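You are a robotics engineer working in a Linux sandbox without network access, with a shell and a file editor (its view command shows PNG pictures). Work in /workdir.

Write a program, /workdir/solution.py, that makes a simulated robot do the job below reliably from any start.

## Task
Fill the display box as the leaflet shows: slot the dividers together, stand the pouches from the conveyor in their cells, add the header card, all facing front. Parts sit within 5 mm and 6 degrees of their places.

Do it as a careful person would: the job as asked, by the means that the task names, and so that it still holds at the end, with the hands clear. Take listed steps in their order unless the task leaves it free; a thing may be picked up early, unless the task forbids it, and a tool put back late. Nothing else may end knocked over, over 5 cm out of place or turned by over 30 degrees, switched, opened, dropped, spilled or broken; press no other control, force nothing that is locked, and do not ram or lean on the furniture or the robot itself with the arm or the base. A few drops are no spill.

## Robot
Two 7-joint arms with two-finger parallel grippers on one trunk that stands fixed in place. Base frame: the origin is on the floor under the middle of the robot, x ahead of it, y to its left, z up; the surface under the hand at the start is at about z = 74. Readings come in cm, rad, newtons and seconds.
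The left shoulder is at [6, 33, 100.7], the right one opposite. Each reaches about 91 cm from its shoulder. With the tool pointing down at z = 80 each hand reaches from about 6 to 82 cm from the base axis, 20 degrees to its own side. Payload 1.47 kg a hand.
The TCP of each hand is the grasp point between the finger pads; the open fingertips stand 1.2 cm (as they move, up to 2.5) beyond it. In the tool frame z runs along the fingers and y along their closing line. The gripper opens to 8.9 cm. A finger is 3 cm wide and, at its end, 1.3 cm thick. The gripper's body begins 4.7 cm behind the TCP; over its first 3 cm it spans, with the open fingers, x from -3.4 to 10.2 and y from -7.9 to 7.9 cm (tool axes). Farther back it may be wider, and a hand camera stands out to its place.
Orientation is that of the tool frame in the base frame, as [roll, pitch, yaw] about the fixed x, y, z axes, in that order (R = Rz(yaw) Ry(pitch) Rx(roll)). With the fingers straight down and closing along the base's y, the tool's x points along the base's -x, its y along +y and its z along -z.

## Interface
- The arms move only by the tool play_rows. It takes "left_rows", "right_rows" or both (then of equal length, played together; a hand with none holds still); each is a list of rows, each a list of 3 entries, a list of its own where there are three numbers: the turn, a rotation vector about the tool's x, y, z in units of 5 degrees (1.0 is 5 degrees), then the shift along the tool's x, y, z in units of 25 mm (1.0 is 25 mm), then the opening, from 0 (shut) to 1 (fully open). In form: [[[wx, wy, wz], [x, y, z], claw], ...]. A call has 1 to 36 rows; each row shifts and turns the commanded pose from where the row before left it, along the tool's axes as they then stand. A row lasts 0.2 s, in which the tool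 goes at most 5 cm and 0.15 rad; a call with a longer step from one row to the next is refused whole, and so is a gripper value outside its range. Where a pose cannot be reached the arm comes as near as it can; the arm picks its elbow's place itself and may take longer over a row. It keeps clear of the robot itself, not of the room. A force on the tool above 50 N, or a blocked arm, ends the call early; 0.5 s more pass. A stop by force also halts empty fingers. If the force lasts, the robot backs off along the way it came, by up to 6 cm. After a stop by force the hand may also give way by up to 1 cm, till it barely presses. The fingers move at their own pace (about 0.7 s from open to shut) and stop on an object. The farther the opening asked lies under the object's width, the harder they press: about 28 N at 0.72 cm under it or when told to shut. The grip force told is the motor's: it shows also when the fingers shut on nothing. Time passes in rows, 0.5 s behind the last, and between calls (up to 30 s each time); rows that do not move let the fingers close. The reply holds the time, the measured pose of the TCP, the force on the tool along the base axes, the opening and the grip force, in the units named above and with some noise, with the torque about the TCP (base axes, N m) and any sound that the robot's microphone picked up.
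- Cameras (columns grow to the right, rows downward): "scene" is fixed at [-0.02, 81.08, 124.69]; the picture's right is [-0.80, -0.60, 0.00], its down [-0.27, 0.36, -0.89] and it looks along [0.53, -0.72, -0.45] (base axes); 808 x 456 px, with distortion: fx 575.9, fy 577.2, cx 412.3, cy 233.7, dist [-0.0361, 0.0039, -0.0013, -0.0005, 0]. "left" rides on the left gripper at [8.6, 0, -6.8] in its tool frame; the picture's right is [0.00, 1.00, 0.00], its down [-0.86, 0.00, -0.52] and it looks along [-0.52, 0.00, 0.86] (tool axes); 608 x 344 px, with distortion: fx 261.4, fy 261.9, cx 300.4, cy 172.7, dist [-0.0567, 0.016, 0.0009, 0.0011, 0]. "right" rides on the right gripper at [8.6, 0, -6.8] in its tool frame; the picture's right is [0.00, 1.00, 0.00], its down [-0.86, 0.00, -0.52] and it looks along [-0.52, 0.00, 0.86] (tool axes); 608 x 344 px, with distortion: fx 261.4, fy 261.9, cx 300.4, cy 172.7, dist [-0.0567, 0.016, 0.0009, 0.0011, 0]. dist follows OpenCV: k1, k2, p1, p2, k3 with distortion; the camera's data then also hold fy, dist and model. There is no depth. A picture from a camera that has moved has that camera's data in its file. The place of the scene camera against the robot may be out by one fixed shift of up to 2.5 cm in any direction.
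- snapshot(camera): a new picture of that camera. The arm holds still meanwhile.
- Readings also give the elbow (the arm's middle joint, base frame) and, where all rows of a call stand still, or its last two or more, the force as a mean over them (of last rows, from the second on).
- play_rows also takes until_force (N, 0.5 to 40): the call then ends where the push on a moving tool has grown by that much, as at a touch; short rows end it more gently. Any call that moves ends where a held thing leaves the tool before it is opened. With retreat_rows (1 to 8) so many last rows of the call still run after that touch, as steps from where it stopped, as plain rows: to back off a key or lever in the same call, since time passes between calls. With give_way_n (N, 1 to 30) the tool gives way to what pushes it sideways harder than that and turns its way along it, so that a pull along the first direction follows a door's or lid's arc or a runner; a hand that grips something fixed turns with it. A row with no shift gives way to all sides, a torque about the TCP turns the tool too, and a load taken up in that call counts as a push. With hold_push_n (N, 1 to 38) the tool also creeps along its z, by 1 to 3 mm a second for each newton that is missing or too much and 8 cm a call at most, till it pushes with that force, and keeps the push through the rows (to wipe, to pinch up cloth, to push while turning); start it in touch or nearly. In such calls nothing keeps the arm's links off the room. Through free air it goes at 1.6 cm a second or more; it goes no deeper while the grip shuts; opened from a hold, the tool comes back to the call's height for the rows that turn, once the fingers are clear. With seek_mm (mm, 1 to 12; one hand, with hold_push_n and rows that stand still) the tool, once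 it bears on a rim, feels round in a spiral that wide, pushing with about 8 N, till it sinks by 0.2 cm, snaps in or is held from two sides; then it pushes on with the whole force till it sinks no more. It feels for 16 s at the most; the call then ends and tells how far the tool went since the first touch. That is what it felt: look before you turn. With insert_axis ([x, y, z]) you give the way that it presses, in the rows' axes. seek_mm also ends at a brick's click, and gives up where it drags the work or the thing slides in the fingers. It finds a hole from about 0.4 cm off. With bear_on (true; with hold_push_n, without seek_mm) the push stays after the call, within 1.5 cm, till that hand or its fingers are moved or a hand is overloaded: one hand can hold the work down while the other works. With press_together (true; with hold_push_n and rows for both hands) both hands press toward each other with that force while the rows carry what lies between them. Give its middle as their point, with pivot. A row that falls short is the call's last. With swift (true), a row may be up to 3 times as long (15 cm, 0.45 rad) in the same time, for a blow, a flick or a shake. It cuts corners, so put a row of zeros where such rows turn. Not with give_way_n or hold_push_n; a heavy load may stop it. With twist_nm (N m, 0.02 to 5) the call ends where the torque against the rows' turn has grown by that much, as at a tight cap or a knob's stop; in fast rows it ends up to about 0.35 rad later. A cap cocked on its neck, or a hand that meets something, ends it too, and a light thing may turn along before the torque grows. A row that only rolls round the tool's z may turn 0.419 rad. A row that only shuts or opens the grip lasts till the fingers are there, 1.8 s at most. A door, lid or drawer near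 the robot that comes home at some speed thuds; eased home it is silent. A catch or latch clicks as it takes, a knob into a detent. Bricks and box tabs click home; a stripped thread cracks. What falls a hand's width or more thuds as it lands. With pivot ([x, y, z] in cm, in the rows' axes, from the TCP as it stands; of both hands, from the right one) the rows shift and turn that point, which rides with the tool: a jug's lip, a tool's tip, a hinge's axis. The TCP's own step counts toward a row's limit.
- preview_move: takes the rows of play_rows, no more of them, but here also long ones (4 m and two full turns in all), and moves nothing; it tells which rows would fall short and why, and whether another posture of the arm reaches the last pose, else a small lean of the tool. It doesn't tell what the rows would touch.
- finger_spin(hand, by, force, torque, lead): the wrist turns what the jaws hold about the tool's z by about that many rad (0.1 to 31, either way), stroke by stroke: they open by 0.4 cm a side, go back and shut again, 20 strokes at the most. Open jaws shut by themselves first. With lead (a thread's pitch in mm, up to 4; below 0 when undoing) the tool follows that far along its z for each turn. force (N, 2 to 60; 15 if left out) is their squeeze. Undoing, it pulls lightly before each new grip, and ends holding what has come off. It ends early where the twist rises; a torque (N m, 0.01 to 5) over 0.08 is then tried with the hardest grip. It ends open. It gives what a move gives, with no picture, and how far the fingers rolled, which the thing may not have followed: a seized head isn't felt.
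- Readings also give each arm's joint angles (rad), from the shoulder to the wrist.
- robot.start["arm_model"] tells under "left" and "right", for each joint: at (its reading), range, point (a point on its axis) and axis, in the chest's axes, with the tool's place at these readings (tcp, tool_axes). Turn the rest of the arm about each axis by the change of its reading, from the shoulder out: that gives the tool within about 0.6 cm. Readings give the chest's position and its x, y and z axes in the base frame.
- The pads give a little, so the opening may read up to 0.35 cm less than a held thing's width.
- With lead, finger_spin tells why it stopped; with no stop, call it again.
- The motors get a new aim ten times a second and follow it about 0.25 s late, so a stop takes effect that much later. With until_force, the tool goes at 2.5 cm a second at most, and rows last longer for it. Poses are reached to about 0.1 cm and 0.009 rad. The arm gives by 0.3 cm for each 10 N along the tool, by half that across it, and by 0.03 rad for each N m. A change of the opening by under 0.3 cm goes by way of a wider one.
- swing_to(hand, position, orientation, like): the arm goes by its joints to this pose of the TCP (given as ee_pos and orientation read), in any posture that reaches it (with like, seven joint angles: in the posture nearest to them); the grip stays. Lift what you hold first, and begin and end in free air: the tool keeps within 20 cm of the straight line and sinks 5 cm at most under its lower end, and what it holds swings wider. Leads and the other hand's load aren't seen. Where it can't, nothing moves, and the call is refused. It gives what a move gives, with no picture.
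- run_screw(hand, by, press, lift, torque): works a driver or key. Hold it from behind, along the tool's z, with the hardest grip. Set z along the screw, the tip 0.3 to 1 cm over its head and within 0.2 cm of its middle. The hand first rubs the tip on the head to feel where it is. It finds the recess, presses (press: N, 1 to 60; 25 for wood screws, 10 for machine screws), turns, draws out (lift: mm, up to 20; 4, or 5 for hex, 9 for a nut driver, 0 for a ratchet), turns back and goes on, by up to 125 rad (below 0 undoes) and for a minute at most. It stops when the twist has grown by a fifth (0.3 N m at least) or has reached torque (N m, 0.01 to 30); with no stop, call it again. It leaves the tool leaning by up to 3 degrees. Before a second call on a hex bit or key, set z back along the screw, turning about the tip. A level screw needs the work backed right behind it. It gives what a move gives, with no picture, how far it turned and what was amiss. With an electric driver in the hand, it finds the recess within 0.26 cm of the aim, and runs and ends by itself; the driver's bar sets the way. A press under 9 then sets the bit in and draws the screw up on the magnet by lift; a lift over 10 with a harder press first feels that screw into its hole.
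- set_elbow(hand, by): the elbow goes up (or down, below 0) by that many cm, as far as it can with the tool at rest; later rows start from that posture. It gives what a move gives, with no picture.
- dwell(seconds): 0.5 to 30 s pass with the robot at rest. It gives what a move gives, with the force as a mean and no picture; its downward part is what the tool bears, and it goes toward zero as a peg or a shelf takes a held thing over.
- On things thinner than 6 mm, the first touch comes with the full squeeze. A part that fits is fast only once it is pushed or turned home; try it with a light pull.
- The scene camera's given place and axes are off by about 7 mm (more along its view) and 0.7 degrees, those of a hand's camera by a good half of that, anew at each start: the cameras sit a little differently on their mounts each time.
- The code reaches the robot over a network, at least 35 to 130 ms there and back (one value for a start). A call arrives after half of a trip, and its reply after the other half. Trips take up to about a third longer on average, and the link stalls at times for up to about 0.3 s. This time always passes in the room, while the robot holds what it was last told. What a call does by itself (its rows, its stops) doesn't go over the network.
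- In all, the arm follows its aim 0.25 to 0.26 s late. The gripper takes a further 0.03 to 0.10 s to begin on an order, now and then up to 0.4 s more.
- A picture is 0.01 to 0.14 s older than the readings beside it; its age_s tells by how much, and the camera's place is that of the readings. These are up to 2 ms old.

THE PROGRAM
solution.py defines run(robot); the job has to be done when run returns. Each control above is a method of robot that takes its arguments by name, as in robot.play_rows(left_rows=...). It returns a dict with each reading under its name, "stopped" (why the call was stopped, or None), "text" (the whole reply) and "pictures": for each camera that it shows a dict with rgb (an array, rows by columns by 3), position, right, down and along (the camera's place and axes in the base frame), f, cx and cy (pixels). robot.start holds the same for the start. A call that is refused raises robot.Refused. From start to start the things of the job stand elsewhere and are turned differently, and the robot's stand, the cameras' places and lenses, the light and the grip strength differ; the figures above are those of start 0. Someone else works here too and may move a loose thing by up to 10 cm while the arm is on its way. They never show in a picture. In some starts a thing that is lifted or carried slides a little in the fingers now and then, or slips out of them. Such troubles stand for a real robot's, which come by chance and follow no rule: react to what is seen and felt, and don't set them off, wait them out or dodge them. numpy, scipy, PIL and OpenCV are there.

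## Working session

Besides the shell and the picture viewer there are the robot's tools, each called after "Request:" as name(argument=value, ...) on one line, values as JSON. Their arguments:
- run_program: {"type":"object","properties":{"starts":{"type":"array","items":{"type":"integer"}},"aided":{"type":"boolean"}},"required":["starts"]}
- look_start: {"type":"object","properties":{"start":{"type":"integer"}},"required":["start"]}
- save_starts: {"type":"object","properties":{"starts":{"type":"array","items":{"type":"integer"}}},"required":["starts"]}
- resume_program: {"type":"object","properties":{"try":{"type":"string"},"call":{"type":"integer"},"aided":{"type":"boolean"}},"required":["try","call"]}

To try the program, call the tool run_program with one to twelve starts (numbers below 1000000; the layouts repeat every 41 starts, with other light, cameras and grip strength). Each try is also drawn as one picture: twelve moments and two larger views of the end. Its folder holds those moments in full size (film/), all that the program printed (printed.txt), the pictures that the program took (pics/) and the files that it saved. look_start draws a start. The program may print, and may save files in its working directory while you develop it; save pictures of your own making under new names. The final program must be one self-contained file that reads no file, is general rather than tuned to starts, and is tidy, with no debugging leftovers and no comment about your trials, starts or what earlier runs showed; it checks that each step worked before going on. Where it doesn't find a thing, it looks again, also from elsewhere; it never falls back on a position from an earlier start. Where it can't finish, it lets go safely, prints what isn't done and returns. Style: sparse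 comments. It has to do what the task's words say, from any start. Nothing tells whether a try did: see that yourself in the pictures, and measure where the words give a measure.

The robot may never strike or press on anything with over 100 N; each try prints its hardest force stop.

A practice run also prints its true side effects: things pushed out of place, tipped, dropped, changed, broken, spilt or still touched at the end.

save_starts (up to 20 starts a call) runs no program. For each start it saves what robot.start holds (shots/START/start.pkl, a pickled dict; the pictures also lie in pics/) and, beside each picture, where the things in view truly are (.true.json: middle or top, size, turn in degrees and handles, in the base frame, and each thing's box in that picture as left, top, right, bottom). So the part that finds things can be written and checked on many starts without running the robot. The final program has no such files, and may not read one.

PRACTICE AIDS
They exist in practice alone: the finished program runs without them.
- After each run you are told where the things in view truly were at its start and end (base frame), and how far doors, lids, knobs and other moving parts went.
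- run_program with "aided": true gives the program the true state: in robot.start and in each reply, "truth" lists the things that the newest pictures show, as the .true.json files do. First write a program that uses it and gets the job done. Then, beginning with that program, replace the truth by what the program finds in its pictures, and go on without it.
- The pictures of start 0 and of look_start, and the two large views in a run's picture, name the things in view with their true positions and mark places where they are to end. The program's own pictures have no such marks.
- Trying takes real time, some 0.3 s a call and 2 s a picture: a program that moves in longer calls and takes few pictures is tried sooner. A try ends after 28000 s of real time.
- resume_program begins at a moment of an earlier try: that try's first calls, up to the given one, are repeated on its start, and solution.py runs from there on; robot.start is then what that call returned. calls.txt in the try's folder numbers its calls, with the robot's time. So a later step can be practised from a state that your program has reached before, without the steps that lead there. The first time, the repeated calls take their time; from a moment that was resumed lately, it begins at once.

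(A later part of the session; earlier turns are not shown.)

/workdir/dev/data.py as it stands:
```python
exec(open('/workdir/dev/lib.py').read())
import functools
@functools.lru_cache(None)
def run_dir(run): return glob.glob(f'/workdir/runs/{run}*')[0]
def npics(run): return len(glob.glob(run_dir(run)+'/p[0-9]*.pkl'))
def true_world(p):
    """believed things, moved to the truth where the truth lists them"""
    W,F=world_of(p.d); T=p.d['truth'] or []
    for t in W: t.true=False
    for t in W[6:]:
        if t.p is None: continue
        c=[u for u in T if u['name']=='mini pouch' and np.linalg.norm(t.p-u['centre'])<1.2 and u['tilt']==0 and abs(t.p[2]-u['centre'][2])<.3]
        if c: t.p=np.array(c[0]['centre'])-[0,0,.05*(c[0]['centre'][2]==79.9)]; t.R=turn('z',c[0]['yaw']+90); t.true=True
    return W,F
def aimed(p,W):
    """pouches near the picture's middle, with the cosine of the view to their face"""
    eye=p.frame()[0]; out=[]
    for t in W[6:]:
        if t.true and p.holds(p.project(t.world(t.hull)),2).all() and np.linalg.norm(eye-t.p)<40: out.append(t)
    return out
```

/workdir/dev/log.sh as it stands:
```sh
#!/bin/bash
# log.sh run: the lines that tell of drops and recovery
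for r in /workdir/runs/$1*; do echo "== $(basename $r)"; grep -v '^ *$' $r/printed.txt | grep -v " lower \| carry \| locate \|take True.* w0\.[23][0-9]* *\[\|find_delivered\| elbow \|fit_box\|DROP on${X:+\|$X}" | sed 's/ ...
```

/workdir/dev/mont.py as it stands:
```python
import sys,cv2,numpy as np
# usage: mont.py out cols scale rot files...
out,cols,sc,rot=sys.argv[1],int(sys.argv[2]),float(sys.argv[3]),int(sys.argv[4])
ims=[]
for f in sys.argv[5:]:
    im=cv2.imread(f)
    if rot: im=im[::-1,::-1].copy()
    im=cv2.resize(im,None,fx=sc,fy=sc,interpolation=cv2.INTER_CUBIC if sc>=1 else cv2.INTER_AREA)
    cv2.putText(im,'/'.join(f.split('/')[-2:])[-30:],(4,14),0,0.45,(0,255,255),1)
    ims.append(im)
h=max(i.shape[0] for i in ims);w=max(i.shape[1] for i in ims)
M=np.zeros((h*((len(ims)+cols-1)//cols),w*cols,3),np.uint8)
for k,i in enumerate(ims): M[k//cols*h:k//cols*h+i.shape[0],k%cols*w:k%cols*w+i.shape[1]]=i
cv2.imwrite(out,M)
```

```bash
cd /workdir; grep -v '^ *$' runs/032_start1049/printed.txt | cut -c1-250; cat runs/032_start1049/calls.txt | cut -c1-160; N=14 dev/log.sh 032 | grep -v "take True\|recheck" | head -120
```

```text
  10.3 c3 p1 elbow {'hand': 'right', 'by': 30} [5.33, -38.77, 129.93]
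  19.2 c6 p2 elbow {'hand': 'left', 'by': 30} [-12.58, 36.29, 123.73]
Stopped: the box is not in sight
Not in place: long divider, long divider, short divider, short divider, header card, teal pouch, teal pouch, teal pouch, yellow pouch, yellow pouch, yellow pouch, red pouch, red pouch, red pouch
  32.5 c12 p4 END cpu 11
1 7.6 s play_rows
2 7.7 s snapshot
3 10.3 s set_elbow
4 16.3 s play_rows
5 16.4 s snapshot
6 19.2 s set_elbow
7 21.5 s play_rows
8 21.6 s snapshot
9 25.1 s play_rows
10 25.1 s snapshot
11 30.3 s play_rows
12 32.5 s play_rows
== 032_start1044
p53 has_lost SLIP teal pouch after 1.3 s, moved [0. 0.03 2.12]
The display box is filled.
p100 END cpu 163
== 032_start1045
The display box is filled.
p97 END cpu 172
== 032_start1046
p65 has_lost SLIP yellow pouch after 2.4 s, moved [-2.38 2.54 3.6 ]
p67 search 83 [18.2 -12.5 11.2] t2 | 52 [18.2 -12.3 10.9] t178 TRUE ['[18.3 -12.4 11.5] y-103 T0']
p69 pin_down True yellow [18.3 -12.5 11.5] y-102 t0 ERR [-0.04 -0.07 -0. ] dy1 T0
p82 has_lost SLIP yellow pouch after 1.4 s, moved [0.02 0.05 2.01]
p104 relay_plan None
p104 put_aside [6.79 30.97 22.64]
The display box is filled.
p119 END cpu 187
== 032_start1047
p23 has_lost SLIP long divider after 6.0 s, moved [-2.08 -30.56 7.31]
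p25 search 115 [-2. 7.8 7.3] t162 | 103 [-2. 4.3 6.4] t16 TRUE ['[-1.9 6. 6.8] y-90 T18']
p27 search 314 [-2. 6.4 6.7] t162 | 192 [-2. 10.3 8. ] t163 TRUE ['[-1.9 6. 6.8] y-90 T18']
p27 climb crease score 360 views 4
p27 pin_down True long [-2. 6.1 6.7] y-90 t18 ERR [-0.03 0.09 -0.14] dy-0 T18
p52 has_lost SLIP yellow pouch after 1.4 s, moved [0.05 0.03 2.03]
p99 confirm NO teal [4.8 7.7 5.8] y-90 t0 ERR [0.07 -0.28 -0.05] dy0 T0 [1639.49 0.67]
The display box is filled.
p107 END cpu 229
== 032_start1048
p16 confirm NO red [16.5 -46.3 11.5] y147 t0 ERR [0.02 -0.01 0. ] dy-0 T0 [530.3 0.95]
p16 confirm NO red [16.5 -46.3 11.5] y146 t0 ERR [0.03 -0.01 0. ] dy-1 T0 [529.93 0.95]
The display box is filled.
p105 END cpu 176
== 032_start1049
Stopped: the box is not in sight
Not in place: long divider, long divider, short divider, short divider, header card, teal pouch, teal pouch, teal pouch, yellow pouch, yellow pouch, yellow pouch, red pou
p4 END cpu 11
== 032_start1050
p78 check_hold teal [15.9 1.8 14.4] y-24 t33 ERR [0.02 -0.15 0.39] dy1 T34
p91 has_lost SLIP red pouch after 5.6 s, moved [-13.96 14.44 2.05]
p93 search 78 [8. -27.8 5.5] t0 | 36 [8.1 -27.8 5.4] t1 TRUE ['[8.1 -28. 5.5] y155 T0']
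p95 pin_down True red [8. -27.9 5.5] y154 t0 ERR [-0.07 0.12 0. ] dy-1 T0
p107 has_lost SLIP header card after 4.0 s, moved [4.02 -12.8 5.25]
p109 search 817 [13.8 24.7 7.5] t39 | 744 [14.6 24.9 6.2] t71 TRUE ['[13.8 24.8 7.9] y-90 T29']
p111 search 1699 [13.7 25.1 7.8] t38 TRUE ['[13.8 24.8 7.9] y-90 T29']
p111 pin_down True header card at [13.8 24.9 7.9] y-90 t29 ERR [-0.01 0.07 -0.02] dy0 T29
The display box is filled.
p120 END cpu 256
== 032_start1051
The display box is filled.
p97 END cpu 160
== 032_start1052
p84 unwind right [-0.63 -0.34 -0.03 2.01 -0. 1.47 -0.13]
The display box is filled.
p97 END cpu 170
== 032_start1053
p16 confirm NO red [16.5 -43.4 11.5] y-23 t0 ERR [0.03 -0. 0. ] dy-3 T0 [702.65 0.89]
p16 confirm NO red [16.5 -43.4 11.5] y-24 t0 ERR [0.02 -0.02 0. ] dy-4 T0 [689. 0.91]
p107 relay_plan ((11.0), 'left', 0.27, 0, ([15., -1., 21.]))
p113 check_hold header card at [15.4 -0.3 21.1] y-107 t13 ERR [0.07 0.09 -0.01] dy-0 T13
The display box is filled.
p116 END cpu 180
```

View /workdir/runs/032_start1049/film.png

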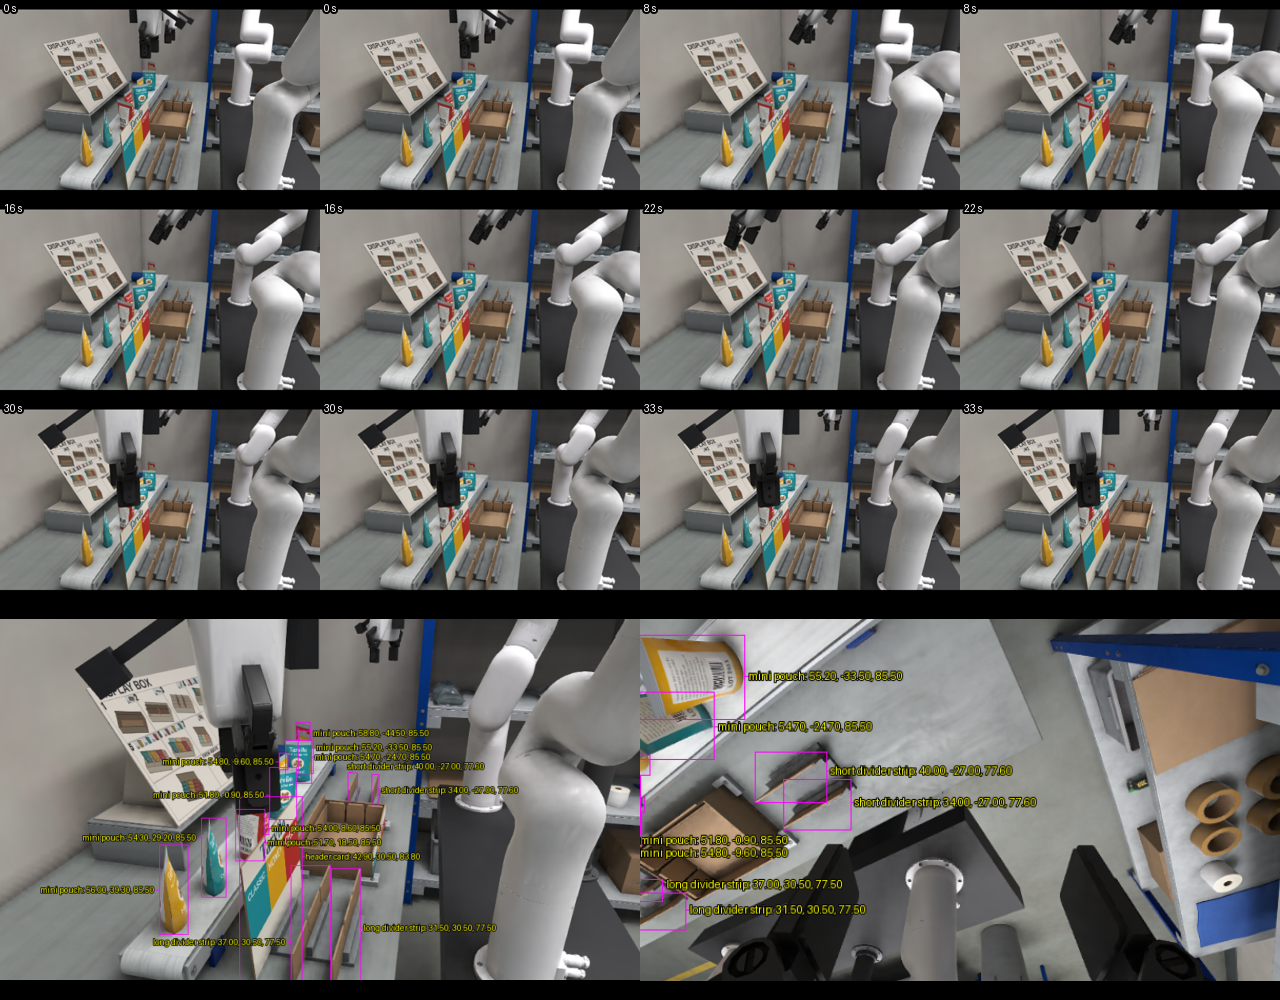

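```bash
cd /workdir; ls runs/032_start1049 runs/032_start1049/pics; python3 dev/mont.py /tmp/m.png 2 1 0 runs/032_start1049/p00[1-4].png; cat src/c_see.py
```

```text
runs/032_start1049:
calls.txt
film
film.png
p001.pkl
p001.png
p002.pkl
p002.png
p003.pkl
p003.png
p004.pkl
p004.png
pics
printed.txt
solution.py

runs/032_start1049/pics:
000_left.json
000_left.png
000_right.json
000_right.png
000_scene.json
000_scene.png
003_left.json
003_left.png
007_right.json
007_right.png
011_left.json
011_left.png
013_right.json
013_right.png
HUES = {"card": (18, 31.5, 0.2, 0.7), "yellow": (31.5, 62, 0.36, 1.0),
        "red": (-16, 11, 0.3, 1.0), "teal": (165, 203, 0.25, 1.0)}
OPPONENT = {"card": (1, 0, -1), "yellow": (0.5, 0.5, -1), "red": (1, -1, 0), "teal": (-1, 0.5, 0.5)}
SLANTS = 12


def mask_index(colour, cosine):
    return colour + len(COLOURS) * ((cosine < 0.42) & (colour > 0))


def white_balanced(rgb):
    image = rgb.astype(np.float32)
    pixels = image[::3, ::3].reshape(-1, 3)
    pixels = pixels[(pixels.min(1) > 40) & (pixels.max(1) < 245)]
    tints, cast = np.log(pixels[:, [0, 2]] / pixels[:, 1:2]), np.zeros(2)
    for radius in (0.3, 0.15, 0.08):
        grey = tints[np.linalg.norm(tints - cast, axis=1) < radius]
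        if len(grey) > 200:
            cast = np.median(grey, axis=0)
    return image / np.exp([cast[0], 0, cast[1]]).astype(np.float32)


def sample(image, uv):
    flat = np.reshape(uv, (-1, 2)).astype(np.float32)
    grid = np.resize(flat, (len(flat) // 1000 + 1, 1000, 2))
    values = cv2.remap(image, grid, None, cv2.INTER_LINEAR, borderMode=cv2.BORDER_REPLICATE)
    return values.ravel()[:len(flat)].reshape(np.shape(uv)[:-1])


class Picture:
    """A hand camera's picture. mount is that camera's shared correction (shift, turn); hands are blocks in view."""

    def __init__(self, shot, mount, hands):
        u, _, vt = np.linalg.svd(np.array([shot["right"], shot["down"], shot["along"]]).T)
        self.given = np.array(shot["position"], float), u @ vt
        self.mount, self.hands = mount, hands
        self.focal = np.array([shot["f"], shot.get("fy", shot["f"])])
        self.centre = np.array([shot["cx"], shot["cy"]])
        self.dist = np.array(shot.get("dist", np.zeros(5)), float)
        image = white_balanced(shot["rgb"])
        self.size = np.array(image.shape[1::-1])
        hue, saturation, value = cv2.split(cv2.cvtColor(cv2.GaussianBlur(image, (0, 0), 0.7) / 255, cv2.COLOR_RGB2HSV))
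        hue = (hue + 60) % 360 - 60
        hue[(np.abs(hue - 34) < 4) & (saturation < 0.5) & (value < 0.55)] = 30  # card in the shade
        masks = [(hue > h0 - wider) & (hue <= h1 + wider) & (saturation > s0 * paler) & (saturation <= s1) & (value > 0.13)
                 for wider, paler in ((0, 1), (3, 0.45)) for h0, h1, s0, s1 in map(HUES.get, COLOURS)]
        # The second half of the masks is for faces seen so obliquely that their sheen pales them.
        self.mask = np.array([cv2.GaussianBlur(m.astype(np.float32), (0, 0), 0.8) for m in masks])
        self.image = image

    def frame(self):
        p, R = self.given
        return p + R @ self.mount[:3], R @ spun(self.mount[3:])

    def project(self, points):
        p, R = self.frame()
        q = (points - p) @ R
        z = np.maximum(q[..., 2], 0.5)
        x, y = q[..., 0] / z, q[..., 1] / z
        k1, k2, p1, p2, k3 = self.dist
        r = np.minimum(x * x + y * y, 2.5)
        g = 1 + r * (k1 + r * (k2 + r * k3))
        uv = np.stack([x * g + 2 * p1 * x * y + p2 * (r + 2 * x * x), y * g + p1 * (r + 2 * y * y) + 2 * p2 * x * y], -1)
        return uv * self.focal + self.centre

    def rays(self, uv):
        K = np.array([[self.focal[0], 0, self.centre[0]], [0, self.focal[1], self.centre[1]], [0, 0, 1]])
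        flat = cv2.undistortPoints(np.reshape(uv, (-1, 1, 2)).astype(float), K, self.dist).reshape(-1, 2)
        return unit(np.c_[flat, np.ones(len(flat))] @ self.frame()[1].T).reshape(np.shape(uv)[:-1] + (3,))

    def holds(self, uv, margin):
        u, v = uv[..., 0], uv[..., 1]
        return (u > margin) & (v > margin) & (u < self.size[0] - 1 - margin) & (v < self.size[1] - 1 - margin)

    def edge_offsets(self, colour, uv, normal, reach):
        """Along each outward normal, where the colour ends (px), and whether it clearly does."""
        s = np.arange(-reach - 3, reach + 3.01, 0.5)
        lines = uv[:, None] + s[:, None] * normal[:, None]
        side = normal[:, None, ::-1] * [1, -1]
        tint = self.image @ np.array(OPPONENT[colour], np.float32)
        tint = sum(sample(tint, lines + k * side) for k in (-1, 0, 1)) / 3
        mask = sample(self.mask[COLOURS.index(colour)], lines)
        fall = tint[:, 4:-8] - tint[:, 8:-4]
        bounded = (np.maximum(mask[:, 3:-9], mask[:, 1:-11]) > 0.5) & (mask[:, 12:] < 0.35)
        s = s[6:-6]
        k = np.argmax(fall * bounded * np.exp(-(s / reach) ** 2), 1)
        rows = np.arange(len(uv))
        found = bounded[rows, k] & (fall[rows, k] > 6)
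        weight = np.maximum(fall - 0.6 * fall[rows, k][:, None], 0) * (np.abs(s - s[k][:, None]) <= 2) + 1e-9
        return (weight * s).sum(1) / weight.sum(1), found


def outline(picture, points, spacing=4.0):
    """Points along the silhouette of a convex body, with their outward normals in the picture."""
    p, R = picture.frame()
    q = (points - p) @ R
    flat = q[:, :2] / np.maximum(q[:, 2:], 0.5) * picture.focal
    ring = cv2.convexHull(flat.astype(np.float32), returnPoints=False)[:, 0]
    a, b = ring, np.roll(ring, -1)
    ends = np.cumsum(np.linalg.norm(flat[b] - flat[a], axis=1))
    at = np.arange(spacing / 2, ends[-1], max(spacing, ends[-1] / 400))
    k = np.searchsorted(ends, at)
    share = 1 - (ends[k] - at) / np.diff(ends, prepend=0)[k]
    za, zb = np.maximum(q[a[k], 2], 0.5), np.maximum(q[b[k], 2], 0.5)
    share = share * za / (share * za + (1 - share) * zb)
    edge = points[b[k]] - points[a[k]]
    on = points[a[k]] + share[:, None] * edge
    along = unit(picture.project(on + 0.01 * edge) - picture.project(on) + 1e-12)
    return on, along[:, ::-1] * [1, -1]


def edge_matches(thing, picture, others, reach):
    """The thing's outline points that should show, each with the edge found near it: points, normals, pixels, found."""
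    eye = picture.frame()[0]
    screens = Blocks.joined([picture.hands] + [t.solid() for t in others])
    parts = [(np.zeros((0, 3)), np.zeros((0, 2)), np.zeros((0, 2)), np.zeros(0, bool))]
    for colour, points, facing in thing.patches:
        if facing is not None and unit(thing.local(eye)) @ facing < 0.08:
            continue
        on, normal = outline(picture, thing.world(points))
        uv = picture.project(on)
        keep = picture.holds(uv, 5)
        if not keep.any():
            continue
        on, normal, uv = on[keep], normal[keep], uv[keep]
        distance = np.linalg.norm(on - eye, axis=1)
        keep = (screens.hit(eye, picture.rays(np.array([uv - 2 * normal, uv + 2 * normal]))) > distance - 0.9).all(0)
        if thing.kind == "box":
            local = thing.local(on)
            keep &= ~((local[:, 0] < -7) & (local[:, 2] < RIM - 0.3))
            keep &= np.isinf(thing.solid().hit(eye, picture.rays(uv + 3 * normal), 0))
        offset, found = picture.edge_offsets(colour, uv, normal, reach)
        alike = Blocks.joined(t.solid() for t in others if any(patch[0] == colour for patch in t.patches))
        keep &= found | np.isinf(alike.hit(eye, picture.rays(uv + 3 * normal)))
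        parts.append((thing.local(on)[keep], normal[keep], (uv + offset[:, None] * normal)[keep], found[keep]))
    return [np.concatenate(column) for column in zip(*parts)]


def refine(thing, pictures, others, slack, mounts=(), reaches=(9, 5, 3, 2.5), pivot=None):
    """Fits the pose, and these camera mounts, to the edges in the pictures.

    slack: how far the pose may be off along and about the thing's own axes. Gives the share of edges that agree.
    """
    p0, R0 = thing.p.copy(), thing.R.copy()
    pivot = np.zeros(3) if pivot is None else pivot
    blur = 6 + 6 * len(mounts)
    sigma = np.concatenate([slack, *[[0.4, 0.4, 0.6, 0.5, 0.5, 0.5]] * len(mounts), [0.3] * len(pictures)])
    x = np.concatenate([np.zeros(6), *mounts, np.zeros(len(pictures))])
    for reach in reaches:
        matches = [edge_matches(thing, picture, others, reach) for picture in pictures]
        for _ in range(3):
            H, g, agree = np.diag(sigma ** -2.0), x / sigma ** 2, []
            for n, (picture, (local, normal, target, found)) in enumerate(zip(pictures, matches)):
                points = thing.world(local)
                uv = picture.project(points)
                slope = ((picture.project(points[:, None] + 0.01 * EYE3) - uv[:, None]) * normal[:, None]).sum(2) / 0.01
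                J = np.zeros((len(uv), len(x)))
                J[:, :3], J[:, blur + n] = slope @ R0, 1
                J[:, 3:6] = np.radians(np.cross(points - thing.world(pivot), slope) @ R0)
                eye, axes = picture.frame()
                for k, mount in enumerate(mounts):
                    if mount is picture.mount:
                        J[:, 6 + 6 * k:12 + 6 * k] = -np.c_[slope @ axes, np.radians(np.cross(points - eye, slope) @ axes)]
                miss = ((uv - target) * normal).sum(1) + x[blur + n]
                weight = found / (1 + (miss / (reach / 3.5)) ** 2) / (1 + found.sum() / 60)
                H, g = H + J.T @ (weight[:, None] * J), g + J.T @ (weight * miss)
                agree += list(found & (np.abs(miss) < 1.5))
            x = x - np.linalg.solve(H, g)
            thing.R = R0 @ spun(x[3:6])
            thing.p = p0 + R0 @ (x[:3] + pivot) - thing.R @ pivot
            for k, mount in enumerate(mounts):
                mount[:] = x[6 + 6 * k:12 + 6 * k]
    thing.doubt = np.sqrt(np.diag(np.linalg.inv(H))[:6])
    return np.sum(agree) / max(len(agree), 30)


def sightings(thing, pictures, others):
    """For each of the thing's marks, on how many pixels it should show and on how many its colour does."""
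    points, normals = thing.world(thing.point), thing.normal @ thing.R.T
    screens = Blocks.joined(t.solid() for t in others)
    due, coloured = np.zeros((2, len(points)))
    for picture in pictures:
        eye, uv = picture.frame()[0], picture.project(points)
        distance, rays = np.linalg.norm(points - eye, axis=1), unit(points - eye)
        shown = picture.holds(uv, 2) & (np.minimum(screens.hit(eye, rays), picture.hands.hit(eye, rays)) > distance - 0.6)
        cosine = -(rays * normals).sum(1)
        pixels = shown * (cosine > 0.12) * cosine * thing.area * picture.focal.prod() / distance ** 2
        u, v = np.clip(uv + 0.5, 0, picture.size - 1).astype(int).T
        due, coloured = due + pixels, coloured + pixels * picture.mask[mask_index(thing.colour, cosine), v, u]
    return due, coloured


def agreement(thing, pictures, others):
    """How many coloured pixels the thing should show at its pose, and the share of them that is there."""
    due, coloured = (pixels[thing.chance > 0.8].sum() for pixels in sightings(thing, pictures, others))
    return due, coloured / (due + 1e-9)


def likelihood(thing, pictures, others):
    """How well the thing's print matches the pictures."""
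    due, coloured = sightings(thing, pictures, others)
    return coloured @ np.log(thing.chance) + (due - coloured) @ np.log(1 - thing.chance)


def slots_shown(divider, pictures):
    """Above 0 as far as the slots show at the edge that should have them, below 0 as far as they show at the other."""
    pitch, side = (COLUMN_PITCH, 1) if divider.kind == "long divider" else (ROW_PITCH, -1)
    heights = side * np.array([-2.2, -1.6, -1.0, 1.0, 1.6, 2.2])
    spots = lattice([[0], [-pitch / 2, pitch / 2], heights])[0, :, :, None] + np.linspace(-0.9, 0.9, 13)[:, None] * EYE3[1]
    total = 0.0
    for picture in pictures:
        uv = picture.project(divider.world(spots))
        colours = np.log(10 + np.stack([sample(np.ascontiguousarray(plane), uv) for plane in cv2.split(picture.image)], -1))
        contrast = np.linalg.norm(colours[:, :, 3:-3, None] - colours[:, :, None, ::12], axis=-1).min(3).max(2)
        flanked = (sample(picture.mask[0], uv)[..., ::12].min(2) > 0.7) & picture.holds(uv, 2).all(2)
        total += (flanked * np.clip(contrast - 0.1, 0, 0.4)).sum(0) @ np.sign(side * heights)
    return total


def slant_bin(direction):
    return np.round(np.arctan2(direction[..., 1], direction[..., 0]) / np.pi * SLANTS).astype(int) % SLANTS


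def creases(picture, depth, region, others):
    """Where card lies before card, only shading parts them. For each slant and pixel, the weight of an edge there.

    Edges of the other things count for nothing. Also gives the pixels on fresh edges, and these edges' directions.
    """
    shade = cv2.GaussianBlur(np.log(picture.image.sum(2) + 30), (0, 0), 0.8)
    gx, gy = (cv2.Sobel(shade, -1, *order, scale=1 / 8) for order in ((1, 0), (0, 1)))
    soft = np.hypot(*(cv2.GaussianBlur(g, (0, 0), 2.2) for g in (gx, gy)))
    sharp = np.maximum(np.hypot(gx, gy) - soft - 0.002, 0)
    sharp, slant = sharp / (cv2.dilate(sharp, np.ones((5, 5))) + 0.008), np.arctan2(gx, -gy)
    a, b = Blocks.joined(t.solid() for t in others if "card" in t.colours).edges().transpose(1, 0, 2)
    points = a + np.linspace(0, 1, 200)[:, None, None] * (b - a)
    uv = picture.project(points)
    u, v = np.clip(uv + 0.5, 0, picture.size - 1).astype(int).transpose(2, 0, 1)
    farthest = cv2.dilate(depth.astype(np.float32), np.ones((3, 3)))[v // Evidence.STEP, u // Evidence.STEP]
    shown = picture.holds(uv, 0) & (np.linalg.norm(points - picture.frame()[0], axis=2) < farthest + 1)
    known = np.zeros((SLANTS,) + shade.shape, np.uint8)
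    for k in (-1, 0, 1):
        known[(slant_bin(np.gradient(uv, axis=0))[shown] + k) % SLANTS, v[shown], u[shown]] = 1
    weights = np.zeros(known.shape, np.float16)
    for k in range(SLANTS):
        edge = sharp * np.clip(1.4 - 3 * np.abs(np.sin(slant - k * np.pi / SLANTS)), 0, 1)
        edge = np.where(cv2.dilate(known[k], np.ones((5, 5))), np.minimum(edge, 0.25), edge)
        weights[k] = region * (2.2 * edge + 1.8 * cv2.GaussianBlur(cv2.dilate(edge, np.ones((3, 3))), (0, 0), 2.5) - 0.9)
    fresh = weights.max(0) > 1
    xx, xy = (cv2.GaussianBlur(g, (0, 0), 2)[fresh] for g in (gy * gy - gx * gx, -2 * gx * gy))
    angle = np.arctan2(xy, xx) / 2
    return weights, np.argwhere(fresh)[:, ::-1], np.c_[np.cos(angle), np.sin(angle)]


class Evidence:
    """Pictures with what is already accounted for in them, to weigh guesses at one thing's pose."""

    STEP, STRAY = 4, 0.06

    def __init__(self, thing, pictures, others, prior=None):
        self.thing, self.views, self.creased = thing, [], []
        self.prior = prior or (lambda p, R: 0)
        for picture in pictures:
            eye = picture.frame()[0]
            grid = np.mgrid[:picture.size[0]:self.STEP, :picture.size[1]:self.STEP].T + (self.STEP - 1) / 2
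            rays = picture.rays(grid)
            depth = picture.hands.hit(eye, rays)
            covered = np.zeros((len(COLOURS) + 1,) + depth.shape, bool)
            for other in others:
                near = rays @ unit(other.p - eye) > 1 - other.radius ** 2 / np.sum((other.p - eye) ** 2)
                near |= np.linalg.norm(other.p - eye) < other.radius
                begins = np.full(depth.shape, np.inf)
                begins[near] = other.solid().hit(eye, rays[near], 0.25)
                depth = np.minimum(depth, begins)
                covered[[COLOURS.index(c) for c in other.colours] + [-1] * (other.colours == ("card",))] |= np.isfinite(begins)
            covered = covered.repeat(self.STEP, 1).repeat(self.STEP, 2)[:, :picture.size[1], :picture.size[0]]
            self.views.append((picture, depth, picture.mask * np.tile(~covered[:-1], (2, 1, 1))))
            if thing.rim is not None and covered[-1].any():
                self.creased.append((picture, depth, *creases(picture, depth, covered[-1], others)))

    def glimpse(self, picture, depth, points):
        """For each point, the way to the camera, its pixel, and whether nothing hides it."""
        away = picture.frame()[0] - points
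        distance, uv = np.sqrt(np.einsum("ijk,ijk->ij", away, away)), picture.project(points)
        u, v = np.clip(uv + 0.5, 0, picture.size - 1).astype(int).transpose(2, 0, 1)
        return away / distance[..., None], u, v, picture.holds(uv, 1) & (distance < depth[v // self.STEP, u // self.STEP] + 0.9)

    def score(self, p, R):
        """How much better each guess explains the pictures than the thing's not being there."""
        t, total = self.thing, np.zeros(len(p))
        gain, loss = np.log(t.chance / self.STRAY), np.log((1 - t.chance) / (1 - self.STRAY))
        for k in np.array_split(np.arange(len(p)), len(p) // 200 + 1):
            total[k] = self.prior(p[k], R[k])
            points, normals = p[k, None] + t.point @ R[k].transpose(0, 2, 1), t.normal @ R[k].transpose(0, 2, 1)
            for picture, depth, fresh in self.views:
                away, u, v, shown = self.glimpse(picture, depth, points)
                cosine = np.maximum(np.einsum("ijk,ijk->ij", away, normals), 0)
                at = mask_index(t.colour, cosine), v, u
                total[k] += (shown * t.area * cosine * (fresh[at] * gain + (1 - picture.mask[at]) * loss)).sum(1)
            for picture, depth, weights, _, _ in self.creased:
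                points, along = p[k, None] + t.rim[:, :3] @ R[k].transpose(0, 2, 1), t.rim[:, 3:6] @ R[k].transpose(0, 2, 1)
                away, u, v, shown = self.glimpse(picture, depth, points)
                away = away @ R[k]
                facing = np.where(away[..., 0] * t.rim[:, 0] > 0, 1, np.clip((away * t.rim[:, 6:9]).sum(2), 0, 0.6))
                length = t.rim[:, 9] * np.sqrt(1.001 - (away * t.rim[:, 3:6]).sum(2) ** 2)
                slant = slant_bin(picture.project(points + 0.1 * along) - picture.project(points))
                total[k] += (shown * facing * length * weights[slant, v, u]).sum(1)
        return total

    def crease_guesses(self, rng, n=12000):
        """Poses that put one of the card's long edges on a fresh edge in a picture."""
        t, out = self.thing, []
        views = [view for view in self.creased if len(view[3]) > 40]
        for picture, _, _, pixels, directions in views:
            k = rng.integers(len(pixels), size=n // len(views))
            eye, ray, next_ray = picture.frame()[0], picture.rays(pixels[k]), picture.rays(pixels[k] + directions[k])
            height, rise, roll = np.where(rng.random((3, len(k))) < 0.45, [[RIM], [0], [0]], [
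                rng.uniform(0, RIM + 2 * t.half[2], len(k)), rng.laplace(0, 0.4, len(k)), rng.uniform(0, 90, len(k))])
            plane = unit(np.cross(ray, next_ray))
            along = unit(np.cross(plane, UP))
            along = unit(along + rise[:, None] * np.cross(plane, along))
            side = unit(np.cross(along, UP))
            R = np.stack([side, along, np.cross(side, along)], 2) @ turn("y", roll + 90 * rng.integers(4, size=len(k)))
            anchor = np.c_[0 * k, rng.uniform(-1, 1, len(k)), rng.choice([-1, 1], len(k))] * t.half
            p = eye + ray * ((TABLE + height - eye[2]) / np.minimum(ray[:, 2], -0.01))[:, None] - (R @ anchor[..., None])[..., 0]
            above = p[:, 2] + (R[:, 2] @ t.hull.T).min(1) > TABLE - 0.5
            out.append((p[above], R[above]))
        return out

    def colour_guesses(self, R, levels, rng):
        """For each attitude, a position that rests on its level and puts a mark on an unexplained pixel."""
        t, out = self.thing, []
        spots = [(view[0], c, np.argwhere(view[2][c] > 0.9)[:, ::-1]) for view in self.views for c in np.unique(t.colour)]
        spots = [s for s in spots if len(s[2]) > 20]
        for i, (picture, c, pixels) in enumerate(spots):
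            k = np.arange(i, len(R), len(spots))
            mark = t.point[rng.choice(np.flatnonzero((t.colour == c) & (t.chance > 0.3)), len(k))]
            arm = (R[k] @ mark[..., None])[..., 0]
            height = levels[k] - (R[k, 2] @ t.hull.T).min(1) + arm[:, 2]
            eye, rays = picture.frame()[0], picture.rays(pixels[rng.integers(len(pixels), size=len(k))])
            out.append((eye + rays * ((height - eye[2]) / np.minimum(rays[:, 2], -0.01))[:, None] - arm, R[k]))
        return out

    def climb(self, p, R, freedom, rng, rounds=14, tries=30):
        """Improves each guess by random steps that shrink. freedom scales the steps along and about the thing's axes."""
        rows, shape = np.arange(len(p)), (len(p), tries)
        for size in np.geomspace(1, 0.1, rounds):
            steps = rng.normal(size=(*shape, 6)) * freedom * size * rng.uniform(0.2, 1.4, (*shape, 1)) * (rng.random((*shape, 6)) < 0.5)
            steps[:, 0], pivots = 0, rng.integers(-1, 2, (*shape, 3, 1)) * self.thing.half[:, None]
            Rs = R[:, None] @ spun(steps[..., 3:].reshape(-1, 3)).reshape(*shape, 3, 3)
            ps = p[:, None] + (R[:, None] @ (steps[..., :3, None] + pivots) - Rs @ pivots)[..., 0]
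            scores = self.score(ps.reshape(-1, 3), Rs.reshape(-1, 3, 3)).reshape(shape)
            best = scores.argmax(1)
            p, R = ps[rows, best], Rs[rows, best]
        return p, R, scores[rows, best]

    def distinct(self, p, R, scores, count):
        """The best guesses that are unlike each other, best first."""
        scores, picks = scores.copy(), []
        while len(picks) < count and scores.max() > -np.inf:
            k = scores.argmax()
            picks.append(k)
            likeness = (R * R[k]).sum(1)
            likeness = np.abs(likeness) if "divider" in self.thing.kind else likeness
            scores[(np.linalg.norm(p - p[k], axis=1) < 2) & (likeness.sum(1) > 2.7)] = -np.inf
        return picks

    def search(self, guesses, within, freedom, rng, keep):
        """The best few poses as (score, p, R), best first. keep: how many guesses each stage improves."""
        p, R = map(np.concatenate, zip((np.zeros((0, 3)), np.zeros((0, 3, 3))), *guesses))
        inside = within(p)
        p, R = p[inside], R[inside]
        if not len(p):
            return []
        scores = self.score(p, R)
        for count in keep:
            picks = self.distinct(p, R, scores, count)
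            p, R, scores = self.climb(p[picks], R[picks], freedom, rng, tries=max(30, 120 // count))
            scores[~within(p)] = -1e9
        return [(scores[k], p[k], R[k]) for k in self.distinct(p, R, scores, len(p)) if scores[k] > -1e9]
```

Request:
save_starts(starts=[1049])

```text
shots/1049: start.pkl, pics/000_scene.true.json, pics/000_right.true.json, pics/000_left.true.json
```

View /tmp/m.png

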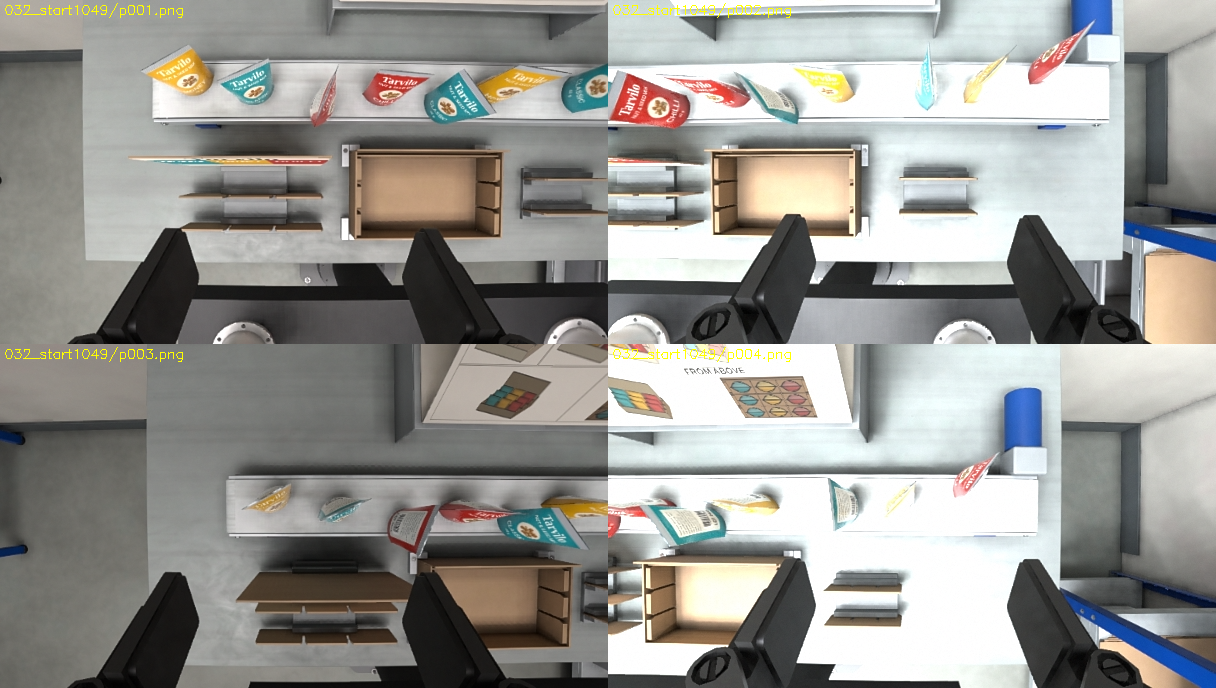

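```bash
cd /workdir; cat dev/t20.py | head -50; ls dev shots | tr '\n' ' '
```

```text
# t20.py run pic: finds the lost part in pictures pic-1..pic+2, stores the state, and plans
import sys; A=sys.argv[1:]
__name__='m'; exec(open('/workdir/dev/t16.py').read())
def state(run,k):
    j,W=job_at(run,k); idx=[i for i,t in enumerate(W) if t.p is None][0]; t=W[idx]; f=f'/tmp/st_{run}_{k}.pkl'
    P=[run_pic(run,k+d) for d in (1,2,-1,0)]
    for o in W[1:]:
        if o is not t and j.in_box(o): o.done=True
    if not os.path.exists(f):
        d=run_pic(run,k+1).d['things'][idx]; _,t.p,t.R=j.search(t,P,d[1:])[0]; ok=j.pin_down(t,P,EYE3); pickle.dump((t.p,t.R,ok),open(f,'wb'))
    t.p,t.R,ok=pickle.load(open(f,'rb')); j.grips=1
    for a in j.arms: a.aim=a.rest.copy()
    return j,t,ok
if A:
  for run,k in zip(A[::2],map(int,A[1::2])):
    j,t,ok=state(run,k); print(run,t.name,desc(j,t.p,t.R),ok,'normal',t.R[:,0],'room %.2f'%t.blocks.room(t.p,t.R,j.surroundings(t))[0])
    r=j.direct_plan(t,0) or j.relay_plan(t,0); show_plan(j,t,r); print('  grasps',[len(j.first_grasps(t,a,0)) for a in j.arms])
    if not r:
        here=t.p,t.R; S=list(j.shoves(t))
        for edge,shift,veer,there in S:
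            c=j.stroke(t,edge,shift,veer)[0]; t.p,t.R=there; n=sum(len(j.first_grasps(t,a,0)) for a in j.arms); t.p,t.R=here
            print('   shove',shift.round(1),veer,'%.1f'%c,n)
dev: aided.py aided2.py ba0.py base.py boxdrift.py brief.sh cam.py cases.pkl cfg.py colhist.py colstat.py data.py dbg.py drops.sh est.py feet.py fitdims.py fitpouch.py fitpouch2.py hook.py inject.py joint.py lib.py log.sh m_motion.py mk.sh mkcases.py mock.py mont.py moved.py o0.txt o1.py o1.txt ortho.py part.sh replan.py show.py slides.py stage.py sub.py t1.py t10.py t11.py t12.py t13.py t14.py t15.py t16.py t17.py t18.py t19.py t2.py t20.py t3.py t4.py t5.py t6.py t7.py t8.py t9.py tomo.py v.png x1.py  shots: 0 1 10 1049 11 12 13 14 15 16 17 18 19 2 20 21 22 23 24 25 26 27 28 29 3 30 31 32 33 34 35 36 37 38 39 4 40 5 6 7 8 9 
```

```bash
cd /workdir; cat dev/base.py dev/t16.py | head -70
```

```text
import numpy as np, cv2, pickle, json
from scipy.spatial.transform import Rotation as Rot
DOWN=np.diag([-1.,1.,-1.])
def Rz(d): return Rot.from_euler('z',d,degrees=True).as_matrix()
def Ry(d): return Rot.from_euler('y',d,degrees=True).as_matrix()
def Rx(d): return Rot.from_euler('x',d,degrees=True).as_matrix()
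class B:
    def __init__(s,robot):
        s.r=robot; s.last=robot.start; s.claw={h:min(1.0,robot.start[h+'_width']/8.9) for h in('left','right')}; s.n=0
    def pose(s,h):
        return np.array(s.last[h+'_ee_pos'],float), Rot.from_euler('xyz',s.last[h+'_orientation']).as_matrix()
    def rows(s,h,p,R,claw,step=4.0,turn=0.13,start=None):
        p0,R0=start or s.pose(h)
        w=Rot.from_matrix(R0.T@R).as_rotvec()
        n=int(max(1,np.ceil(np.linalg.norm(p-p0)/step),np.ceil(np.linalg.norm(w)/turn)))
        out=[];Rc=R0
        for i in range(n):
            out.append([list(map(float,w/n/np.radians(5))),list(map(float,Rc.T@(p-p0)/n/2.5)),float(claw)])
            Rc=Rc@Rot.from_rotvec(w/n).as_matrix()
        return out
    def go(s,h,p=None,R=None,claw=None,step=4.0,turn=0.13,**kw):
        p0,R0=s.pose(h)
        p=p0 if p is None else np.array(p,float); R=R0 if R is None else R
        if claw is not None: s.claw[h]=claw
        rows=s.rows(h,p,R,s.claw[h],step,turn)
        for i in range(0,len(rows),36):
            s.last=s.r.play_rows(**{h+'_rows':rows[i:i+36]},**kw)
            if s.last['stopped']: break
        q,Q=s.pose(h)
        print(h,'go',np.round(p,2),'err',np.round(q-p,2),'rot',np.round(np.degrees(Rot.from_matrix(Q@R.T).as_rotvec()),2),'F',s.last[h+'_wrist_force'],'w',s.last[h+'_width'],'t',s.last['time'],s.last['stopped'],list(s.last.get('pictures',{})))
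        return s.last
    def snap(s,c,name):
        r=s.r.snapshot(camera=c)
        p=r['pictures'][c]
        pickle.dump(r,open(name+'.pkl','wb'))
        cv2.imwrite(name+'.png',p['rgb'][:,:,::-1])
        return r
import sys; sys.argv=['x','021_start29']
exec(open('/workdir/dev/replan.py').read())
def case(run,ks,idx):
    j,W=job_at(run,ks[0]); t=W[idx]; P=[run_pic(run,k) for k in ks]
    tr=[u for u in P[0].d['truth'] if t.kind.split()[0] in u['name'] and not any(o.p is not None and o is not t and np.linalg.norm(o.p-u['centre'])<.8 for o in W)]
    return j,W,t,P,tr
def desc(j,p,R): return f"{j.box.local(p).round(2)} y{wrap(np.degrees(np.arctan2(R[1,1],R[0,1]))-180):.0f} t{np.degrees(np.arccos(R[2,2])):.0f}"
def wire(P,t,p,R,scale=2):
    im=cv2.resize(np.clip(P.image[:,:,::-1],0,255).astype(np.uint8),None,fx=scale,fy=scale,interpolation=cv2.INTER_CUBIC)
    for u in P.project(p+t.rim[:,:3]@R.T): cv2.circle(im,tuple(((u+.5)*scale).astype(int).tolist()),1,(0,255,0),-1)
    return im
if __name__=='__main__':
  ims=[]
  for run,ks in (('021_start27',(28,29)),('021_start28',(43,44)),('021_start29',(35,36)),('021_start31',(34,35))):
    d=run_pic(run,ks[0]).d; idx=[i for i,x in enumerate(d['things']) if x[1] is None][0]
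    j,W,t,P,tr=case(run,ks,idx); t0=time.time()
    r=j.search(t,P,(None,EYE3)); print(run,[(j.box.local(np.array(u['centre'])).round(1),u['yaw'],u['tilt']) for u in tr],'%.1fs'%(time.time()-t0))
    for s,p,R in r[:4]: print('   %.0f'%s,desc(j,p,R))
    E=Evidence(t,P,j.others(t)); w=E.creased[0][2].max(0).astype(np.float32)
    ims.append(np.hstack([wire(P[0],t,*r[0][1:],1),cv2.cvtColor(np.clip(100+60*w,0,255).astype(np.uint8),cv2.COLOR_GRAY2BGR)]))
  cv2.imwrite('dev/v.png',np.vstack(ims))
```

```bash
cd /workdir; cat dev/replan.py | head -40; cat dev/lib.py dev/mock.py | head -70
```

```text
# replan.py run pic index [x y z yaw tiltaxis...]: plans from the believed state saved with a picture
s=open('/workdir/dev/data.py').read(); exec(s)
class R_:
    start=pickle.load(open(f"/workdir/shots/{int(run_dir(sys.argv[1]).split('start')[1])%41}/start.pkl",'rb'))
def job_at(run,k):
    j=Job(R_); W,F=world_of(next(d for d in (pickle.load(open(f"{run_dir(run)}/p{n:03d}.pkl","rb")) for n in range(17,40)) if all(x[1] is not None for x in d["things"]))); j.box,j.fixtures,j.cards,j.pouches=W[0],F,W[1:6],W[6:]; j.bench,_,j.panel=F; j.unsurveyed=Blocks.spanning(); j.assign()
    for t,(n,p,R) in zip(W,run_pic(run,k).d['things']): t.p,t.R=p,R
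    return j,W
def show_plan(j,t,r): print(r and (r.put.__name__,round(r.cost,1), r.arm.name, r.grasp.width, r.grasp.poses(r.arm, t.p, t.R)[3:].round(), r.grasp.poses(r.arm, *r.goal).round(), r.grasp.p))
if sys.argv[0].endswith('replan.py'):
    j,W=job_at(sys.argv[1],int(sys.argv[2])); t=W[int(sys.argv[3])]; print(t.name,j.box.local(t.p),t.R[:,2])
    for flip in (0,180):
        t.R=t.R@turn('y',flip); t0=time.time(); show_plan(j,t,j.direct_plan(t,0)); show_plan(j,t,j.relay_plan(t,0)); print([len(j.first_grasps(t,a,0)) for a in j.arms],time.time()-t0)
import os
os.environ['OMP_NUM_THREADS']='1'; os.environ['OPENBLAS_NUM_THREADS']='1'
import pickle,glob,json,time,sys
exec(''.join(open(f).read()+'\n\n' for f in sorted(glob.glob('/workdir/src/[a-z]_*.py'))))
np.set_printoptions(precision=2,suppress=True,linewidth=170)
def tool_of(shot):
    A=np.array([shot['right'],shot['down'],shot['along']]).T
    C=np.array([[0,1,0],[-.857,0,-.515],[-.515,0,.857]]).T
    R=A@C.T; return np.array(shot['position'])-R@[8.6,0,-6.8],R
def pic_of(shot,mount,opening=8.9):
    p=Picture(shot,mount,finger_blocks(opening).placed(*tool_of(shot))); p.rgb=shot['rgb']; return p
def load_pic(f,mount,opening=8.9): return pic_of(list(pickle.load(open(f,'rb'))['pictures'].values())[0],mount,opening)
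def truth_at(s):
    th={}
    for c in ['scene','left','right']:
        for t in json.load(open(f'/workdir/shots/{s}/pics/000_{c}.true.json'))['things']: th[(t['name'],tuple(t['centre']))]=t
    return list(th.values())
def yaw_of(R): return np.degrees(np.arctan2(R[1,0],R[0,0]))
def draw(pic,things,others=(),scale=2):
    im=cv2.resize(np.clip(pic.image[:,:,::-1],0,255).astype(np.uint8),None,fx=scale,fy=scale,interpolation=cv2.INTER_CUBIC)
    for t in things:
        if t.p is None: continue
        l,n,tg,f=edge_matches(t,pic,[o for o in others if o is not t and o.p is not None],2.5)
        for u,ok in zip(pic.project(t.world(l)),f): cv2.circle(im,tuple(((u+.5)*scale).astype(int).tolist()),1,(0,255,0) if ok else (255,0,255),-1)
    return im
def world_of(d):
    W=[make_box()]+[make_divider(k) for k in ("long divider","short divider") for _ in range(2)]+[make_header()]+[make_pouch(f) for f in FLAVOURS for _ in range(3)]
    for t,(n,p,R) in zip(W,d['things']): t.p,t.R=p,R
    F=make_fixtures()
    for f in F: f.p,f.R=W[0].p,W[0].R
    return W,F
def run_pic(run,k,mount=None):
    run=glob.glob(f'/workdir/runs/{run}*')[0]; d=pickle.load(open(f'{run}/p{k:03d}.pkl','rb'))
    shot=dict(d['shot'],rgb=cv2.imread(f'{run}/p{k:03d}.png')[:,:,::-1].copy())
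    p=Picture(shot,d['mount'] if mount is None else mount[d['hand']],Blocks.joined([finger_blocks(d['width']).placed(*d['frame']),Blocks(**d['other'])])); p.d=d
    return p
# mock.py start [drop spec: name@n:x,y,z,yaw,tilt ...]   crude stand-in for the simulator
import os,sys,pickle,json,glob,copy
os.environ['OMP_NUM_THREADS']='1'; os.environ['OPENBLAS_NUM_THREADS']='1'
exec(open('/workdir/dev/lib.py').read())
os.makedirs('/tmp/mk%d'%os.getpid(),exist_ok=True); os.chdir('/tmp/mk%d'%os.getpid())
exec(open('/workdir/dev/hook.py').read())
RGB={'card':(150,115,85),'teal':(20,130,145),'yellow':(215,160,25),'red':(190,40,35),'grey':(150,150,152),'white':(225,225,225),'dark':(45,45,45)}
def box_quads(B,col,step=2.5):
    out=[]
    for c,h,A in zip(B.centre,B.half,B.axes):
        for k in range(3):
            i,j=(k+1)%3,(k+2)%3; ni,nj=(int(min(np.ceil(2*h[a]/step),12)) for a in (i,j))
            for s in (-1,1):
                for a in range(ni):
                    for b in range(nj):
                        q=np.zeros((4,3)); q[:,k]=s*h[k]; q[:,i]=(np.array([a,a+1,a+1,a])/ni*2-1)*h[i]; q[:,j]=(np.array([b,b,b+1,b+1])/nj*2-1)*h[j]
                        out.append((c+q@A.T,col(q.mean(0),k,s) if callable(col) else col,s*A[:,k]))
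    return out
def mesh(t):
    if t.kind=='pouch':
        Q=[]; A=np.sin(np.linspace(-1,1,11)*np.pi/2); Z=[-5.5,-4,-3,-1.5,-.5,.5,1.5,2.5,3.4,4.25,5.5]
        for s in (-1,1):
            for a,b in zip(A,A[1:]):
                for z,w in zip(Z,Z[1:]):
                    q=np.array([pouch_skin(s,a,z),pouch_skin(s,b,z),pouch_skin(s,b,w),pouch_skin(s,a,w)]); m=q.mean(0)
                    blank=m[2]>4.25 or (np.hypot(m[1]/1.7,(m[2]+.5)/1.45)<1 if s<0 else abs(m[1])<2.45 and -4<m[2]<3.4)
                    Q.append((q,'white' if blank else t.colours[0],s*unit(np.cross(q[1]-q[0],q[3]-q[0]))))
        Q+=[(np.array([pouch_skin(-1,a,-5.5),pouch_skin(-1,b,-5.5),pouch_skin(1,b,-5.5),pouch_skin(1,a,-5.5)]),t.colours[0],-UP) for a,b in zip(A,A[1:])]
    elif t.kind=='header card':
        Q=[q for q in box_quads(t.blocks,'card') if q[2][0]>-.5]
        for y,c in zip((8.2,0,-8.2),FLAVOURS):
            for z0,z1,col in((-9,-3.4,'white'),(-3.4,5.28,c),(5.28,9,'white')): Q+=[q for q in box_quads(Blocks.spanning((-.15,.15,y-4.1,y+4.1,z0,z1)),col) if q[2][0]<-.5]
    elif t.kind=='bench': Q=box_quads(Blocks(t.blocks.centre[2:],t.blocks.half[2:],t.blocks.axes[2:]),'grey',2)
    else: Q=box_quads(t.blocks,'card',1.6)
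```

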